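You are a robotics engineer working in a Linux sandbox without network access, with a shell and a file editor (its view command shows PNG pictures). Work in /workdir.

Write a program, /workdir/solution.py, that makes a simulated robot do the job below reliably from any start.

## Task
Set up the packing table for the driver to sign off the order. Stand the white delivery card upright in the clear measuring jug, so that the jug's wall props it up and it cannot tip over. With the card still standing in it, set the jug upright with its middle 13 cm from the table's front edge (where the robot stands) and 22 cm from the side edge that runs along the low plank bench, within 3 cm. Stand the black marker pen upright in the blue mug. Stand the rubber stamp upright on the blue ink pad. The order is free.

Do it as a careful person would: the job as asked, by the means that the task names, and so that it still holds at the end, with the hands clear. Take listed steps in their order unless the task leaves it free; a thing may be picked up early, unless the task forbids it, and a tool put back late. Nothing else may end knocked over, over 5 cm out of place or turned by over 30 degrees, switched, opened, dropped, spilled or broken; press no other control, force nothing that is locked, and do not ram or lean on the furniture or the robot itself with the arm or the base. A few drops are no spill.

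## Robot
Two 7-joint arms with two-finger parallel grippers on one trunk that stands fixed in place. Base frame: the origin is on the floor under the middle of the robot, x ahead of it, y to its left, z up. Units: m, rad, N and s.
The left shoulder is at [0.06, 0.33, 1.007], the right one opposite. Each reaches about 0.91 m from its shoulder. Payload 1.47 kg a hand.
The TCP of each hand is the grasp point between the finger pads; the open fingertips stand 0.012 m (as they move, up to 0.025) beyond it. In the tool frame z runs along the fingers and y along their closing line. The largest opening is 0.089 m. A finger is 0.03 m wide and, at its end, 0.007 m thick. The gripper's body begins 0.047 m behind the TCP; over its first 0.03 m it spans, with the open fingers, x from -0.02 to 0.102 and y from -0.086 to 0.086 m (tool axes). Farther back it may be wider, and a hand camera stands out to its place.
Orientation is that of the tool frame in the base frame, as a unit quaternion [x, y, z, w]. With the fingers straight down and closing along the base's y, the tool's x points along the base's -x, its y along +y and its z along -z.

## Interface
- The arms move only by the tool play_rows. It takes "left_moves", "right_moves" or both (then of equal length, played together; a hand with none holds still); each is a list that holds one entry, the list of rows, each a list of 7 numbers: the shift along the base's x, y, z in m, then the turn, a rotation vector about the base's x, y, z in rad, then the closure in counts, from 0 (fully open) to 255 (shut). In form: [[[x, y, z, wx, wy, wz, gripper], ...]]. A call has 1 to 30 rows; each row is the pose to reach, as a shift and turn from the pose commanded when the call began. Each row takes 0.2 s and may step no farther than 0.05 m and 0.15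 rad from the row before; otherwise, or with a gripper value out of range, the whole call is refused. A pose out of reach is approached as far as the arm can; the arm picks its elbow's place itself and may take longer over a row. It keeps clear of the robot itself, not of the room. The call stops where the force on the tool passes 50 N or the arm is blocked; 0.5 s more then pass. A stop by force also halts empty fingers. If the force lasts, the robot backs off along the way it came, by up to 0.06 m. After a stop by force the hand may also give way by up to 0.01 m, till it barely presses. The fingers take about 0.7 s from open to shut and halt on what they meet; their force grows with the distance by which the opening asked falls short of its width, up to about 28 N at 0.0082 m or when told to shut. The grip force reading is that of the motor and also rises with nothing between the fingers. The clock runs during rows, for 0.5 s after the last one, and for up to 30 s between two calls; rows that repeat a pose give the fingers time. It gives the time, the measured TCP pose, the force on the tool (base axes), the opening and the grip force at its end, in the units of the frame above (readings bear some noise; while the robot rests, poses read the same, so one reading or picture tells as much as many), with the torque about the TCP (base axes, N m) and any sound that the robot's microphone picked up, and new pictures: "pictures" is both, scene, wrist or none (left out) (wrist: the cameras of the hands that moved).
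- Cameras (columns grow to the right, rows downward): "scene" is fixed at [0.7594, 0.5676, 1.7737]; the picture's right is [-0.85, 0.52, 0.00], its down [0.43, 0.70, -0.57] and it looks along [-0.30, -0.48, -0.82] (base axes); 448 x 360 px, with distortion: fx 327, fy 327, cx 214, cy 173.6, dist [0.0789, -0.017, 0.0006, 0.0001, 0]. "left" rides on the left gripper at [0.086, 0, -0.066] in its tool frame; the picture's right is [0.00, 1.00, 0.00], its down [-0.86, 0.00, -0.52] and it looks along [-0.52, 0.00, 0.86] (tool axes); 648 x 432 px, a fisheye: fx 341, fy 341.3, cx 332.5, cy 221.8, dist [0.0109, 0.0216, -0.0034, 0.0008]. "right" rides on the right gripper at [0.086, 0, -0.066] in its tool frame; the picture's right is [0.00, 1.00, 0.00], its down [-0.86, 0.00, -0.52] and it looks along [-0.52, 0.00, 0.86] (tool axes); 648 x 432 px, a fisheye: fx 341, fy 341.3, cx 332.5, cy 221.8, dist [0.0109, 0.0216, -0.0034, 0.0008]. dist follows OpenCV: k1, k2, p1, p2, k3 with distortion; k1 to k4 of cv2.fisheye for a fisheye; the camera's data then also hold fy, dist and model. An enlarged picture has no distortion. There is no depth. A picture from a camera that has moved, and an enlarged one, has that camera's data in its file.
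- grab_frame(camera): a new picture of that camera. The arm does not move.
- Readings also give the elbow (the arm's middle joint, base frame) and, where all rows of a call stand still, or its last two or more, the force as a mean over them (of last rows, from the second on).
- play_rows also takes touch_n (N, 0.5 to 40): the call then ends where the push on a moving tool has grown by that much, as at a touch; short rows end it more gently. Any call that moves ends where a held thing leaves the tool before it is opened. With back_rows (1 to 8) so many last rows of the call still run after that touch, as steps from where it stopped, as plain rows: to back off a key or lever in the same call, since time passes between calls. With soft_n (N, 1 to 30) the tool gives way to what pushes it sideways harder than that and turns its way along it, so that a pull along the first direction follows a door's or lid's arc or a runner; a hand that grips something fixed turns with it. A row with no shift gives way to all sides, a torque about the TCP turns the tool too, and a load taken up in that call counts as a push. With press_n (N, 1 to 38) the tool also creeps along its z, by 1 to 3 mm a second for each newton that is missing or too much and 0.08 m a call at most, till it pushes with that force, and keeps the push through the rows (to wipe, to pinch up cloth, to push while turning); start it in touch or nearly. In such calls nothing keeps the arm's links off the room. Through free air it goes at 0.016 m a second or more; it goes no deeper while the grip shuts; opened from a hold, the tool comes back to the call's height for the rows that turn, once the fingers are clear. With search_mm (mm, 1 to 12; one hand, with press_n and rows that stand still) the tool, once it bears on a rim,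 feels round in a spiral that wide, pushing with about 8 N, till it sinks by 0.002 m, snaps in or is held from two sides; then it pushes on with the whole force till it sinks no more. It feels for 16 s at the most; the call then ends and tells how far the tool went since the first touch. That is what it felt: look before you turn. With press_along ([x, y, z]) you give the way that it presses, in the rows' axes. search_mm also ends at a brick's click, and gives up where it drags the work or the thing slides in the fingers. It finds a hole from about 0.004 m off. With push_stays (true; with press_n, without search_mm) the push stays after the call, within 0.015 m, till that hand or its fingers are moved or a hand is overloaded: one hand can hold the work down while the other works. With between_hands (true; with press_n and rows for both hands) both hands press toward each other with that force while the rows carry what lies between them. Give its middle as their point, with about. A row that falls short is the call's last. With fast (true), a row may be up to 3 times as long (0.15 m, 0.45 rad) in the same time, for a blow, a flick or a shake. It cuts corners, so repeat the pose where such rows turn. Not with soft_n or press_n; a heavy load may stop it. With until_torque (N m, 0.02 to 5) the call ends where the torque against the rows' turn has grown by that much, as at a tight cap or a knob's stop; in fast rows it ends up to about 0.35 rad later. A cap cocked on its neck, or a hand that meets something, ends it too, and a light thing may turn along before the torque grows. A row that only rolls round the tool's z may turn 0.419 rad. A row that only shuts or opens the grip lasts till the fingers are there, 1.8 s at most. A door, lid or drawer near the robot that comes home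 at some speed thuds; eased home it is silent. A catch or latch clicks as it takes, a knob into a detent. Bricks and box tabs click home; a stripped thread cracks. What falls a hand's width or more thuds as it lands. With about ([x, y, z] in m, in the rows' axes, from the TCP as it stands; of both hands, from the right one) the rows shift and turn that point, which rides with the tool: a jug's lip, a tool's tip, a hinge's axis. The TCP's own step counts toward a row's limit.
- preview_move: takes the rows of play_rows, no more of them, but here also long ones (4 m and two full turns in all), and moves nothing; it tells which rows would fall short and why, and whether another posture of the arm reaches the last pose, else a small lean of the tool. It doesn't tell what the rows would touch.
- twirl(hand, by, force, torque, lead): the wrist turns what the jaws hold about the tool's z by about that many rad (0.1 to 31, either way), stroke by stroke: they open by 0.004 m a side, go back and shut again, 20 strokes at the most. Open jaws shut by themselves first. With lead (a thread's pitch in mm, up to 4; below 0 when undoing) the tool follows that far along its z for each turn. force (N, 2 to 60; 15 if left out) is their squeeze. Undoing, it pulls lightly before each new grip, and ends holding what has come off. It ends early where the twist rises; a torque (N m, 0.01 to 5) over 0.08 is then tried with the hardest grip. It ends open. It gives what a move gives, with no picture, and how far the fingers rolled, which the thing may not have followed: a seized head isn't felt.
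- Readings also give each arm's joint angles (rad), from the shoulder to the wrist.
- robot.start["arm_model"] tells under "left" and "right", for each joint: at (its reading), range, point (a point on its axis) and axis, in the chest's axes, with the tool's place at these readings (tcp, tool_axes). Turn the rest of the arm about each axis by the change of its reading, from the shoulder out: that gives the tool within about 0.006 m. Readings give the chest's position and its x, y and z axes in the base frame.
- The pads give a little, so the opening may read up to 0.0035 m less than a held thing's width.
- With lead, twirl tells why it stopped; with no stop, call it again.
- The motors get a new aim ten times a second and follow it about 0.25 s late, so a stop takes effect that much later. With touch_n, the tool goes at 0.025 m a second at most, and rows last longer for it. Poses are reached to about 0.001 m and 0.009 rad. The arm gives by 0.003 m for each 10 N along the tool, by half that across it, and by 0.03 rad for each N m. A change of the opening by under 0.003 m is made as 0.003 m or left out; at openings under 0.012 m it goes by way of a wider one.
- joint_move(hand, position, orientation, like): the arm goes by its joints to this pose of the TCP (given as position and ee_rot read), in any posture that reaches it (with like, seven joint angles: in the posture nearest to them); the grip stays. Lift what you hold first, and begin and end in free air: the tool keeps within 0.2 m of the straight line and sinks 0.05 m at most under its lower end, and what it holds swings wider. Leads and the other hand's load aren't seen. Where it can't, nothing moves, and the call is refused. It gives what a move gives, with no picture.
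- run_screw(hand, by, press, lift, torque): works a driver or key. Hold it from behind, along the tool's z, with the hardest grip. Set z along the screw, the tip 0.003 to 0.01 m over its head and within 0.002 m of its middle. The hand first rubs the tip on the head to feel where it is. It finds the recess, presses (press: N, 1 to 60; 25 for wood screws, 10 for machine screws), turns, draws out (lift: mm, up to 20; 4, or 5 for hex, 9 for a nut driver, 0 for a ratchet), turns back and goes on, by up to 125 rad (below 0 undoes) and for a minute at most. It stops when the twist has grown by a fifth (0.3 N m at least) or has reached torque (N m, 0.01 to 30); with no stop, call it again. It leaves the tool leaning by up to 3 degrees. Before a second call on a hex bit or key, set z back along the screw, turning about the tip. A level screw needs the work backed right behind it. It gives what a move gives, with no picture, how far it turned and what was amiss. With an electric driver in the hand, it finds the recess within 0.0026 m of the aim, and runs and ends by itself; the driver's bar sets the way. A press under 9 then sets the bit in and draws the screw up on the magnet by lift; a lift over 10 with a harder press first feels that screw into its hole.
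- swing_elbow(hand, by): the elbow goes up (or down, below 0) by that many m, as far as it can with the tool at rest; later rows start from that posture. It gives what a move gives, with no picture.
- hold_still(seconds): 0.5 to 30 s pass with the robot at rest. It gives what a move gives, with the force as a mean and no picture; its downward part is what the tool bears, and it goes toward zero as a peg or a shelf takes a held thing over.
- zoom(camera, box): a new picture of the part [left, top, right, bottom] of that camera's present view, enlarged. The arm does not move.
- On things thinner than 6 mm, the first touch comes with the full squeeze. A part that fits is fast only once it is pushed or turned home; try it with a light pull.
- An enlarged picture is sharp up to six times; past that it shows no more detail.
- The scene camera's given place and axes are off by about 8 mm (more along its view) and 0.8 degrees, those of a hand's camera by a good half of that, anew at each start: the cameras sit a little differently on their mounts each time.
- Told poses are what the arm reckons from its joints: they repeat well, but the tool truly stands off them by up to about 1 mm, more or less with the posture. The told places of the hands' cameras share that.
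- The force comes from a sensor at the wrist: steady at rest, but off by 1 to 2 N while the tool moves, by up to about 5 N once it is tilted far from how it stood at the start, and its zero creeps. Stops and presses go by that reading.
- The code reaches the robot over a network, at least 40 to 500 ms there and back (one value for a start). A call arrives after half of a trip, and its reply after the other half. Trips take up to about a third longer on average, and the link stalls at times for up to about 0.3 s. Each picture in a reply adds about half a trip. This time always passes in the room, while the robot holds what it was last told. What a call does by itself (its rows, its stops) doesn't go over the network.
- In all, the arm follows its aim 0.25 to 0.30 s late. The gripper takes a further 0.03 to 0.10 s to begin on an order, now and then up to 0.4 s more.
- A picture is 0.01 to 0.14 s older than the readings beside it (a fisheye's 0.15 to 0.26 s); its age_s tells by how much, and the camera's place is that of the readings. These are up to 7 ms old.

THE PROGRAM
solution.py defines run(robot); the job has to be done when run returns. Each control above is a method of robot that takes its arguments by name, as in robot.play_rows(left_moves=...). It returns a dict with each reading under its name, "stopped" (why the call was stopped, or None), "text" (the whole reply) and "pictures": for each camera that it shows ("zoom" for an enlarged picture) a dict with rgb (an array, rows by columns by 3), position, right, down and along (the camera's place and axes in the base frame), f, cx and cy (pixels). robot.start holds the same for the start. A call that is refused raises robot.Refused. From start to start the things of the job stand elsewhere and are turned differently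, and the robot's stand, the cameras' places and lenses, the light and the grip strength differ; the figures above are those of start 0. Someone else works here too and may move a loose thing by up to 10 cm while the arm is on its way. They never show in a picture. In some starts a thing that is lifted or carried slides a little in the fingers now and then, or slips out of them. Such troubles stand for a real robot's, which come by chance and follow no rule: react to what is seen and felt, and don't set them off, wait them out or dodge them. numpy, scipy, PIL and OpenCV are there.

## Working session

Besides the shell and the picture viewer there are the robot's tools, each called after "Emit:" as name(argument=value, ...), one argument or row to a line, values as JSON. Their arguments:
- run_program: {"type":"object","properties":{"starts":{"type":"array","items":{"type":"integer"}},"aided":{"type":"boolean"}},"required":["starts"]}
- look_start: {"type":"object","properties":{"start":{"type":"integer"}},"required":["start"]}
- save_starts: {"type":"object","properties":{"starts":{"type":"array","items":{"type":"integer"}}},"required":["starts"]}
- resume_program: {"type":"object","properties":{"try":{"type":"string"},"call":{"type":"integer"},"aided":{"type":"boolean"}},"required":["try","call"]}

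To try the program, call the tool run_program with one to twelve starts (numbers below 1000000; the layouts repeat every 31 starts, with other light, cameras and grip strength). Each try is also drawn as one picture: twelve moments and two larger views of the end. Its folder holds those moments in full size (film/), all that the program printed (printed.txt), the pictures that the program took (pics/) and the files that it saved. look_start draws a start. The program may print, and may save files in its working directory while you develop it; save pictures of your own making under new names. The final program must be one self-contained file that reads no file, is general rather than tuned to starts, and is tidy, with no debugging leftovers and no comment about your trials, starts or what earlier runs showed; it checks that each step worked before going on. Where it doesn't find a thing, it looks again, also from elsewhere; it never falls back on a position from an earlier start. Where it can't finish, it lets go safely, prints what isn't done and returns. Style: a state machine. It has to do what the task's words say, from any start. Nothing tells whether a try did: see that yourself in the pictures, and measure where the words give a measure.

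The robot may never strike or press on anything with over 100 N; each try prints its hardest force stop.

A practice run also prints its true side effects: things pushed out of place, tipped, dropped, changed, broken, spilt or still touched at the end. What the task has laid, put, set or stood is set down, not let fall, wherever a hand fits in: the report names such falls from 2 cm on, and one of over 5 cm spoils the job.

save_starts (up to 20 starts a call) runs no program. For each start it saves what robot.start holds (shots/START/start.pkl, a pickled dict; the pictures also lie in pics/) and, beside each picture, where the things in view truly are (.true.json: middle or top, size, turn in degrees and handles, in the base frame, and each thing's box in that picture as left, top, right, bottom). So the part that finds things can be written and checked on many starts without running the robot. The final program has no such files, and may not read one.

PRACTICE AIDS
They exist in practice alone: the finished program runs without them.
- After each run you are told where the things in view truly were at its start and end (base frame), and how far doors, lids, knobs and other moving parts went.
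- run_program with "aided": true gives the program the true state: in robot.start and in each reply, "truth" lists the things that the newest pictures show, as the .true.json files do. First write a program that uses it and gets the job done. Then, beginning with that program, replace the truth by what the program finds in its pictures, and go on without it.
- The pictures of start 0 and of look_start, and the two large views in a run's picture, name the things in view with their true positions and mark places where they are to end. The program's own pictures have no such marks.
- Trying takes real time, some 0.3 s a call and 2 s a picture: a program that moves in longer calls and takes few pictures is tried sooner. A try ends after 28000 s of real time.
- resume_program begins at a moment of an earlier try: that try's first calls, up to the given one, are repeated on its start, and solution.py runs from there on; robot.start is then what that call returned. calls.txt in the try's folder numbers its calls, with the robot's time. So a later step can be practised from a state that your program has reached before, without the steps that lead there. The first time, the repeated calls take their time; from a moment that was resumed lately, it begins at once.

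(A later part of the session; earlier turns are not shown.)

View /workdir/view/a.png

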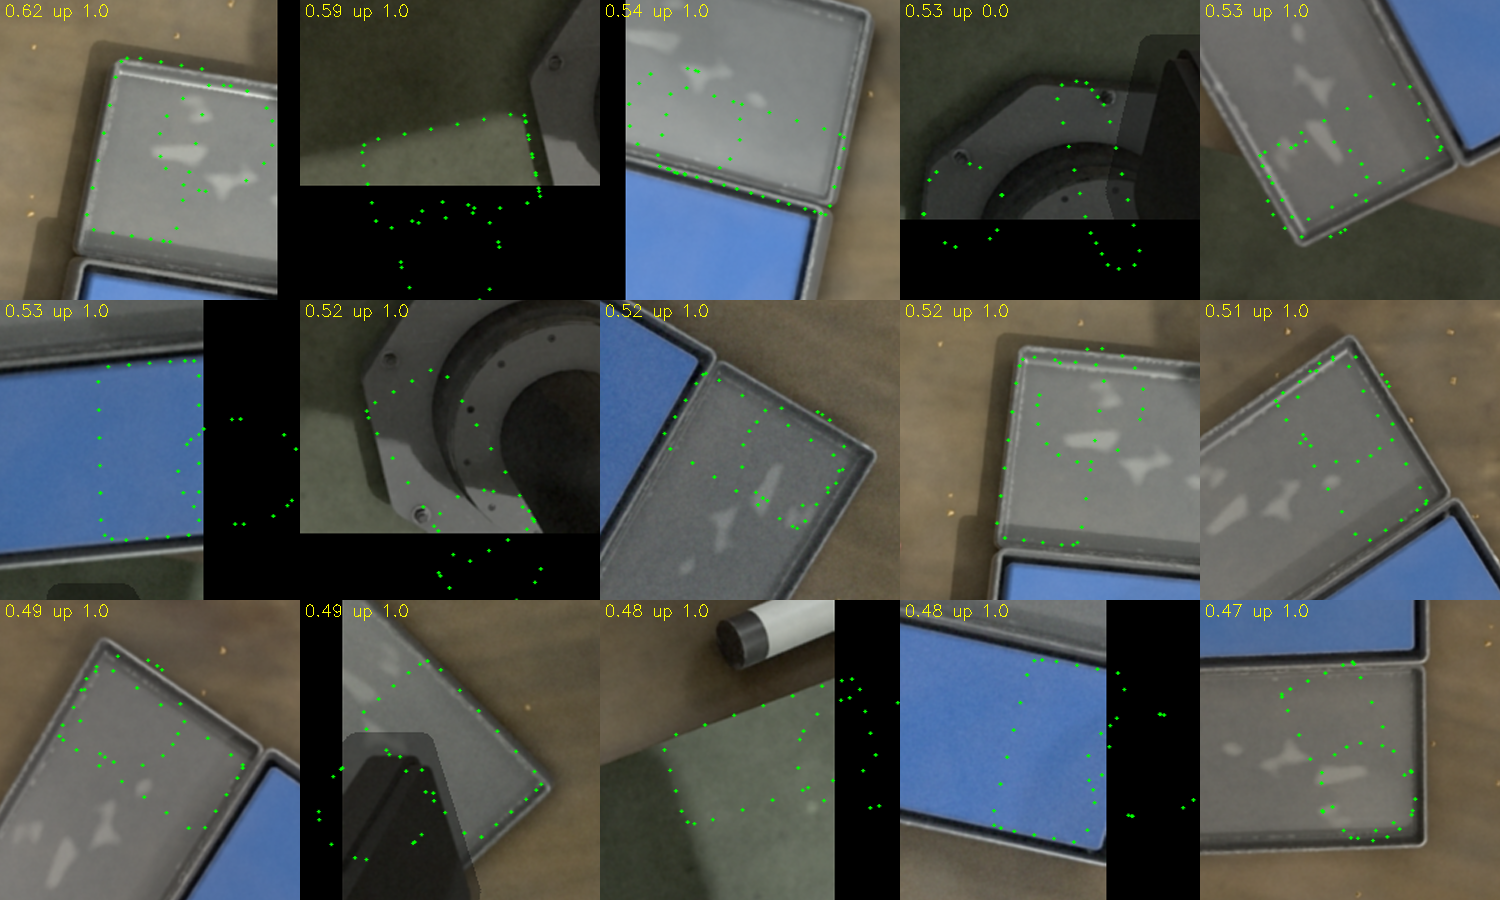

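```bash
cd /workdir; wc -l src/*.py; cat src/a_base.py
```

```text
  147 src/a_base.py
  255 src/b_vision.py
  134 src/c_arm.py
  831 src/d_job.py
  121 src/motion0.py
  154 src/proto.py
   70 src/protohead.py
   33 src/test1.py
   93 src/z_debug.py
 1838 total
"""Sets up the packing table: card into the jug, jug to its place, stamp onto the ink pad, pen into the mug.

A state machine (Job) drives two arms (Arm). It keeps a model of the table and of the things on it (Room), which it
fills and checks by fitting each thing's outline to the pictures of the hand cameras (View, fit). Poses are 4 x 4
matrices in the base frame; lengths are in metres and angles in radians.
"""
from enum import Enum, auto
from itertools import combinations, product

import cv2
import numpy as np
from numpy import pi, radians
from numpy.linalg import inv, norm
from scipy.optimize import least_squares
from scipy.spatial.transform import Rotation

# The table's frame has its origin on top, at the corner by the bench (to the robot's right): x runs back from the
# front edge and y along it.
TABLE_HEIGHT = 0.82                  # nominal; measured with the cameras and by touch
JUG_PLACE = np.array([0.13, 0.22])
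WORK_AREA = (0.0, 0.15), (0.32, 1.3)   # where loose things are searched for
STOCK_LINE, STOCK_HEIGHT = 0.26, 0.05  # behind this line lie staplers and bagged buns

# A thing's frame lies in the middle of the card and of the pen (x to its cap), on the ink (y to the lid), and under
# the middle of the stamp, the jug and the mug (x to the handle).
CARD_LENGTH, CARD_WIDTH, CARD_THICKNESS = 0.127, 0.076, 0.002
JUG_HEIGHT, JUG_RIM, JUG_BASE, JUG_FLOOR = 0.145, 0.0585, 0.049, 0.005
JUG_HANDLE, JUG_MIDDLE = np.array([0.093, 0.0, 0.125]), np.array([0.005, 0.0, 0.0])
PEN_LENGTH, PEN_RADIUS, PEN_BARREL = 0.135, 0.009, (-0.059, 0.02)
MUG_HEIGHT, MUG_RADIUS, MUG_FLOOR = 0.095, 0.039, 0.008
STAMP_BLOCK, KNOB_HEIGHT, KNOB_RADIUS = (0.062, 0.032, 0.022), 0.062, 0.016
PAD_LENGTH, PAD_WIDTH, PAD_HEIGHT, PAD_LID = 0.1, 0.062, 0.014, 0.072

OPEN = 0.089
CAMERA_PLACE, CAMERA_PITCH = np.array([0.086, 0.0, -0.066]), radians(31.2)
UP = np.array([0.0, 0.0, 1.0])


class Setback(Exception):
    """A step did not go as planned."""


# ---------------------------------------------------------------------------------------------------- geometry

def unit(v):
    v = np.asarray(v, float)
    return v / np.maximum(norm(v, axis=-1, keepdims=True), 1e-9)


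def heading(angle):
    return np.stack([np.cos(angle), np.sin(angle), 0.0 * angle], -1)


def bearing(v):
    return np.arctan2(v[1], v[0])


def wrap(angle, period=2 * pi):
    return (angle + period / 2) % period - period / 2


def turn(vector):
    return Rotation.from_rotvec(vector).as_matrix()


def turn_between(a, b):
    return Rotation.from_matrix(b[:3, :3] @ a[:3, :3].T).as_rotvec()


def pose(place=(0, 0, 0), axes=np.eye(3)):
    result = np.eye(4)
    result[:3, :3], result[:3, 3] = axes, place
    return result


def planar(x, y, angle):
    """Poses shifted in the x-y plane and turned about z; takes numbers or arrays."""
    x, y, angle = np.broadcast_arrays(x, y, angle)
    result = np.tile(np.eye(4), x.shape + (1, 1))
    result[..., :3, 0], result[..., :3, 1] = heading(angle), heading(angle + pi / 2)
    result[..., 0, 3], result[..., 1, 3] = x, y
    return result


def shifted(a, shift):
    return pose(a[:3, 3] + shift, a[:3, :3])


def backed(a, distance):
    """A tool pose drawn back along its fingers."""
    return shifted(a, -distance * a[:3, 2])


def blend(a, b, share):
    return pose(a[:3, 3] + share * (b[:3, 3] - a[:3, 3]), turn(share * turn_between(a, b)) @ a[:3, :3])


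def line(a, b, count):
    return [blend(a, b, share) for share in np.linspace(0, 1, count)]


def apart(a, b):
    return norm(a[:3, 3] - b[:3, 3]), norm(turn_between(a, b))


def placed(poses, points):
    """Points given in the frame of one pose or of many, in the frame that the poses are given in."""
    origin = poses[:3, 3] if poses.ndim == 2 else poses[..., None, :3, 3]
    return np.asarray(points, poses.dtype) @ np.swapaxes(poses[..., :3, :3], -1, -2) + origin


def aim(azimuth, tilt=0.0, roll=0.0):
    """Tool axes with the fingers tilted from straight down toward the azimuth; unrolled, the camera is on top."""
    return turn(UP * azimuth) @ turn([0, -tilt, 0]) @ np.diag([1.0, -1.0, -1.0]) @ turn(UP * roll)


def lattice(low, high, step=0.02):
    """Points that fill a box, its corners included."""
    ticks = [np.linspace(a, b, int(np.ceil((b - a) / step - 1e-6)) + 1) for a, b in zip(low, high)]
    return np.stack(np.meshgrid(*ticks), -1).reshape(-1, len(ticks))


def ring(radius, height, count=16):
    return radius * heading(np.arange(count) * 2 * pi / count) + height * UP


def tip_length(opening):
    """How far the fingertips stand beyond the TCP; the fingers swing on a parallel linkage."""
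    return np.sqrt(0.055 ** 2 - (opening / 2 - 0.009) ** 2) - 0.030


def finger_points(opening):
    """The blade and the linkage of the finger on the tool's +y side."""
    y, z = opening / 2, tip_length(opening)
    blade = lattice([-0.015, y, z - 0.036], [0.015, y + 0.009, z])
    linkage = np.vstack([lattice([-0.017, y + 0.022, z - 0.042], [0.017, y + 0.022, z - 0.042]),
                         lattice([-0.02, y + 0.04, z - 0.085], [0.02, y + 0.04, z - 0.058])])
    return blade, linkage


def hand_points(opening):
    """The hand in the tool frame: its two blades, and all the rest of it with camera and wrist."""
    blade, linkage = finger_points(opening)
    rest = [linkage, linkage * [1, -1, 1], lattice([-0.02, -0.04, -0.047], [0.02, 0.04, -0.047]),
            lattice([-0.04, -0.055, -0.27], [0.04, 0.055, -0.09], 0.045),
            lattice([0.055, -0.025, -0.1], [0.103, 0.025, -0.047], 0.027)]
    return np.vstack([blade, blade * [1, -1, 1]]), np.vstack(rest)
```

```bash
cd /workdir; cat src/b_vision.py
```

```text
# ---------------------------------------------------------------------------------------------------- pictures

def pixels(lens, seen):
    """Where points given in a camera's frame fall in its picture."""
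    x, y, z = seen[..., 0], seen[..., 1], seen[..., 2]
    if lens.get("model") == "fisheye":
        radius = np.hypot(x, y) + 1e-9
        angle = np.arctan2(radius, z)
        square, (k1, k2, k3, k4) = angle * angle, map(float, lens["dist"])
        scale = angle * (1 + square * (k1 + square * (k2 + square * (k3 + square * k4)))) / radius
    else:
        scale = 1 / np.maximum(z, 1e-3)
    return np.stack([lens["cx"] + lens["f"] * x * scale, lens["cy"] + lens.get("fy", lens["f"]) * y * scale], -1)


class View:
    """A hand camera's picture without distortion, as a pyramid of four layers: the logarithms of red, green and
    blue, and a weight that is zero wherever the picture ends or a hand hides the scene."""

    def __init__(self, picture, arm):
        self.arm = arm
        self.told = pose(picture["position"], np.column_stack([picture[key] for key in ("right", "down", "along")]))
        self.lens = {key: float(picture[key]) for key in ("f", "cx", "cy")}
        colour = np.log(picture["rgb"].astype(np.float32) + 10)
        weight = np.ones(colour.shape[:2], np.float32)
        if picture.get("model") == "fisheye":
            self.lens.update(cx=480.0, cy=300.0)
            x, y = np.meshgrid(np.arange(-480, 480), np.arange(-300, 300))
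            source = pixels(picture, np.dstack([x, y, np.full(x.shape, picture["f"])])).astype(np.float32)
            colour = cv2.remap(colour, source, None, cv2.INTER_LINEAR, borderMode=cv2.BORDER_REPLICATE)
            weight = cv2.remap(weight, source, None, cv2.INTER_NEAREST)
        for hand in (arm, arm.other):
            blade, linkage = finger_points(hand.width)
            knuckle = np.vstack([linkage, blade[blade[:, 2] == blade[:, 2].min()], [0, 0, -0.07]])
            parts = [part * [1, side, 1] for part in (blade, knuckle) for side in (1, -1)]
            for part in parts + ([] if hand is arm else [lattice([-0.04, -0.055, -0.2], [0.04, 0.055, -0.07])]):
                seen = placed(inv(self.pose) @ hand.pose, part)
                if seen[:, 2].min() > 0.01:
                    hull = cv2.convexHull(pixels(self.lens, seen).astype(np.int32))
                    cv2.fillConvexPoly(weight, hull, 0)
                    cv2.polylines(weight, [hull], True, 0, 14)
        self.levels = [np.dstack([cv2.GaussianBlur(colour, (0, 0), 0.7), weight])]
        for _ in range(5):
            self.levels.append(cv2.pyrDown(self.levels[-1]))

    @property
    def pose(self):
        return self.told @ self.arm.mount

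    def sample(self, seen, level=0):
        """The layers at rows of points given in the camera's frame."""
        spots = (pixels(self.lens, seen) / 2 ** level).astype(np.float32)
        return cv2.remap(self.levels[level], spots, None, cv2.INTER_LINEAR)


def calibrate(views, table):
    """Corrects the mounts of the cameras so that the table's grain falls on the same places in all the views."""
    step = 0.00125
    x, y = np.meshgrid(np.arange(0.0, 0.32, step), np.arange(0.0, 1.3, step))
    top = placed(table, np.dstack([x, y, 0 * x]))
    grains, masks = [], []
    for view in views:
        layers = view.sample(placed(inv(view.pose), top))
        grey = layers[..., :3].mean(-1)
        grain = cv2.GaussianBlur(grey, (0, 0), 1) - cv2.GaussianBlur(grey, (0, 0), 6)
        grain /= np.sqrt(cv2.GaussianBlur(grain * grain, (0, 0), 8)) + 0.01
        grains.append(np.clip(128 + 45 * grain, 0, 255).astype(np.uint8))
        masks.append(cv2.erode((layers[..., 3] > 0.99).astype(np.uint8), np.ones((31, 31))))
    matches = []
    for a, b in combinations(range(len(views)), 2):
        here = cv2.goodFeaturesToTrack(grains[a], 150, 0.05, 12, mask=masks[a] & masks[b], blockSize=15)
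        if here is None:
            continue
        there = cv2.calcOpticalFlowPyrLK(grains[a], grains[b], here, None, winSize=(25, 25), maxLevel=2)[0]
        alike = [cv2.matchTemplate(cv2.getRectSubPix(grains[b], (25, 25), q), cv2.getRectSubPix(grains[a], (25, 25), p),
                                   cv2.TM_CCOEFF_NORMED)[0, 0] > 0.75
                 for p, q in zip(here[:, 0].tolist(), there[:, 0].tolist())]
        matches.append([(views[i], placed(inv(views[i].pose) @ table, np.pad(spots[alike, 0] * step, ((0, 0), (0, 1)))))
                        for i, spots in ((a, here), (b, there))])
    arms = list(dict.fromkeys(view.arm for view in views))

    def on_top(view, rays):
        eye = inv(table) @ view.pose
        rays = rays @ eye[:3, :3].T
        return eye[:2, 3] - rays[:, :2] / rays[:, 2:] * eye[2, 3]

    def misfits(numbers):
        for arm, (shift, twist) in zip(arms, numbers.reshape(-1, 2, 3)):
            arm.mount = pose(0.004 * shift, turn(0.007 * twist))
        return np.concatenate([0.7 * numbers] + [(on_top(*a) - on_top(*b)).ravel() / 0.0007 for a, b in matches])

    numbers = least_squares(misfits, np.zeros(6 * len(arms)), loss="soft_l1").x
    misfits(least_squares(misfits, numbers, loss="cauchy").x)


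# ---------------------------------------------------------------------------------------------------- outlines

EDGE = np.dtype([("point", "f4", 3), ("along", "f4", 3), ("outward", "f4", 3), ("face", "f4", 3), ("radius", "f4"),
                 ("corner", "f4"), ("tint", "f4", 3), ("profile", "f4", 3)])
STEP, STRIPE = (1, 0, -1), (-0.5, 1, -0.5)      # weights of the colours just inside an edge, on it and just outside
# How a colour differs from what lies around it, as weights of the logarithms of red, green and blue.
PALE, WHITE, BLACK, BLUE = (0, 0, 3), (1, 1, 1), (-4, 0, 0), (-2, 0, 3)
WOOD, GLASS, HAZE, TABLE = (0, 6, -1), (-9, 0, 17), (-10, 0, 14), (8, -4, -2)


def edge(start, end, tint, count, outward=None, face=(0, 0, 0), radius=0.0, corner=0.0, profile=STEP):
    """Samples of a straight edge, with the thing to its left as seen from above unless outward says otherwise.

    With a radius it is one side of a cylinder or ball round that line. An edge on a face shows only while the face
    is turned to the camera, and that of a box (corner 0.7) only while it is part of the silhouette.
    """
    span = np.subtract(end, start)
    outward = unit(np.cross(span, UP) * (not radius) if outward is None else outward)
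    return np.array([(start + span * (i + 0.5) / count, unit(span), outward, unit(face), radius, corner, tint, profile)
                     for i in range(count)], EDGE)


def path(corners, tint, count=1, **options):
    return np.concatenate([edge(a, b, tint, count, **options) for a, b in zip(corners, corners[1:])])


def rectangle(centre, length, width, tint, count):
    corners = np.array([[1, 1, 0], [-1, 1, 0], [-1, -1, 0], [1, -1, 0], [1, 1, 0]]) * [length / 2, width / 2, 0]
    return path(corners + centre, tint, count)


def circle(radius, height, tint, count):
    corners = ring(radius / np.cos(pi / count), height, count)
    return path([*corners, corners[0]], tint)


def band(x, radius, tint, outward):
    """A change of colour round a cylinder that lies along the x axis."""
    corners = ring(radius, x, 14)[:, ::-1]
    return np.concatenate([edge(a, b, tint, 1, (outward, 0, 0), (a + b) * [0, 1, 1])
                           for a, b in zip(corners, np.roll(corners, 1, 0))])


def rod(start, end, radius, tint, count):
    return np.concatenate([edge(a, b, tint, count, radius=radius) for a, b in ((start, end), (end, start))])


def ball(centre, radius, tint):
    return np.concatenate([rod(centre - 1e-4 * way, centre + 1e-4 * way, radius, tint, 1)
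                           for way in np.vstack([ring(1, 0, 8)[:4], ring(1, 1, 4)])])


def box(low, high, tint, counts):
    edges = []
    for axis, signs in product(range(3), product([1, -1], repeat=2)):
        outward = np.insert(signs, axis, 0)
        start, end = np.where(outward > 0, high, low), np.where(outward < 0, low, high)
        edges.append(edge(start, end, tint, counts[axis], outward, corner=0.707))
    return np.concatenate(edges)


def jug_outline():
    angles = np.linspace(0, 2 * pi, 57)
    radii = np.interp(np.abs(angles - pi), radians([0, 7, 19, 32]), [0.0715, 0.07, 0.062, JUG_RIM])
    handle = np.array([[0.063, -0.011, 0.136], [0.097, -0.011, 0.13], [0.097, 0.011, 0.13], [0.063, 0.011, 0.136]])
    rim = radii[:, None] * heading(angles) + JUG_HEIGHT * UP
    return [path(rim, GLASS, profile=STRIPE), path(rim[::2] * [1.02, 1.02, 1], HAZE),
            circle(JUG_BASE - 0.002, JUG_FLOOR, HAZE, 24), path(handle, HAZE, 4)]


def pen_outline():
    barrel, cap, tip = np.outer([*PEN_BARREL, PEN_LENGTH / 2], [1, 0, 0])
    return [rod(barrel, cap, PEN_RADIUS - 0.0005, PALE, 7), rod(cap, tip, PEN_RADIUS, BLACK, 7),
            band(cap[0], PEN_RADIUS, WHITE, 1), band(barrel[0], PEN_RADIUS, WHITE, -1)]


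def mug_outline():
    handle = np.array([[0.05, 0, 0.078], [0.07, 0, 0.066], [0.07, 0, 0.045]])
    return [circle(MUG_RADIUS - 0.0003, MUG_HEIGHT, WHITE, 24), rod(0.015 * UP, 0.085 * UP, MUG_RADIUS, BLUE, 3),
            rod(*handle[:2], 0.0065, BLUE, 4), rod(*handle[1:], 0.0065, BLUE, 2)]


OUTLINES = {name: np.concatenate(parts) for name, parts in {
    "table": [edge((0, 1.2, 0), (0.003, 0.07, 0), TABLE, 50), edge((0.006, 0.06, 0), (0.03, 0.04, 0), TABLE, 5),
              edge((0.04, 0.037, 0), (0.25, 0.002, 0), TABLE, 30)],
    "card": [rectangle(0, CARD_LENGTH, CARD_WIDTH, PALE, 8)],
    "jug": jug_outline(),
    "pen": pen_outline(),
    "mug": mug_outline(),
    "stamp": [box((-0.03, -0.0145, 0.005), (0.03, 0.0145, 0.0165), WOOD, (6, 4, 2)),
              ball(KNOB_HEIGHT * UP, KNOB_RADIUS - 0.001, WOOD)],
    "pad": [rectangle(0, PAD_LENGTH, PAD_WIDTH, BLUE, 7), rectangle((0, PAD_LID, -0.007), 0.11, PAD_LID, HAZE, 3)],
}.items()}
HUE_SPREADS = {"stamp": 0.3}      # things of one hue, and how far a colour on them may be off it
FINEST_REACH = 0.0012
LEVEL, SPACE = [np.eye(3)], [np.roll(np.eye(3), axis, 1) for axis in range(3)]    # planes to move a fit in
STRAY_COST = 12     # loss of agreement for each metre between a fit and the pose that was expected


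def agreement(name, views, poses, reach):
    """How well a thing's outline at each of the poses agrees with the pictures; 1 at best. The colours are compared
    at the distance reach to either side of each edge."""
    edges = OUTLINES[name]
    total, shown, wanted = np.zeros((3, len(poses)))
    for view in views:
        local = (inv(view.pose) @ poses).astype(np.float32)
        centres = placed(local, [edges["point"].mean(0)])[:, 0]
        chosen = np.flatnonzero(centres[:, 2] > 0.5 * norm(centres, axis=1))
        for batch in (chosen[i:i + 500] for i in range(0, len(chosen), 500)):
            axes, points = local[batch, :3, :3], placed(local[batch], edges["point"])
            rays = points @ axes
            sideways = np.cross(rays, edges["along"])
            sideways /= np.sqrt(np.einsum("pek,pek->pe", sideways, sideways))[..., None] + 1e-9
            facing = np.einsum("pek,ek->pe", sideways, edges["outward"])
            showing = (np.abs(facing) >= edges["corner"]) & (np.einsum("pek,ek->pe", rays, edges["face"]) <= 0)
            sideways = np.where(facing[..., None] < 0, -sideways, sideways) @ axes.swapaxes(1, 2)
            pixel = float(np.median(points[..., ::5, 2].clip(0.03))) / view.lens["f"]
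            level, span = int(np.clip(np.log2(reach / pixel / 1.5), 0, 5)), max(float(reach), 2.2 * pixel)
            layers = np.array([view.sample(points + sideways * (edges["radius"][:, None] + side * span), level)
                               for side in (-1, 0, 1)])
            contrast = np.einsum("spek,sek->pe", layers[..., :3], edges["profile"].T[..., None] * edges["tint"])
            weight = layers[..., 3].min(0) * showing
            match = np.tanh(contrast)
            if name in HUE_SPREADS:
                hues = np.diff(layers[0, ..., :3])
                hues -= np.einsum("pe,pek->pk", weight / (weight.sum(1, keepdims=True) + 1e-6), hues)[:, None]
                match -= np.minimum(1, np.einsum("pek,pek->pe", hues, hues) / HUE_SPREADS[name] ** 2)
            total[batch] += (weight * match).sum(1)
            shown[batch] += weight.sum(1)
            wanted[batch] = showing.sum(1)
    return total / np.maximum(shown, 0.6 * wanted + 1e-6)


def fit(name, views, guesses, reach, planes=LEVEL, expected=None):
    """The pose that agrees best with the pictures, and its agreement.

    One guess has to be right to within the reach; the guesses may come in rows of which only the best one counts.
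    They are shifted and turned in the x-y plane of each of the given sets of axes, in ever smaller steps. Where a
    pose is expected, straying from it costs a little.
    """
    edges = OUTLINES[name]
    middle = edges["point"].mean(0)
    extent = norm(edges["point"] - middle, axis=1).mean()
    moves = np.array(list(product([0, -1, 1], repeat=3))).T

    def best(options, reach, count):
        scores = agreement(name, views, options.reshape(-1, 4, 4), reach).reshape(options.shape[:2])
        if expected is not None:
            scores -= STRAY_COST * norm(placed(options - expected, edges["point"][::6]), axis=-1).mean(-1)
        rows = np.argsort(-scores.max(1))[:count]
        return options[rows, scores.argmax(1)[rows]]

    poses = best(np.reshape(guesses, (len(guesses), -1, 4, 4)), reach, 40)
    for step, plane in product(reach * 0.7 * 0.75 ** np.arange(np.log(0.0002 / reach) / np.log(0.75)), planes):
        frames = np.array([pose(place, plane) for place in placed(poses, [middle])[:, 0]])[:, None]
        options = frames @ planar(*moves * [[step], [step], [step / extent]]) @ inv(frames) @ poses[:, None]
        poses = best(options, max(1.5 * step, FINEST_REACH), 1 + int(0.75 * len(poses)))
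    return poses[0], agreement(name, views, poses[:1], FINEST_REACH)[0]
```

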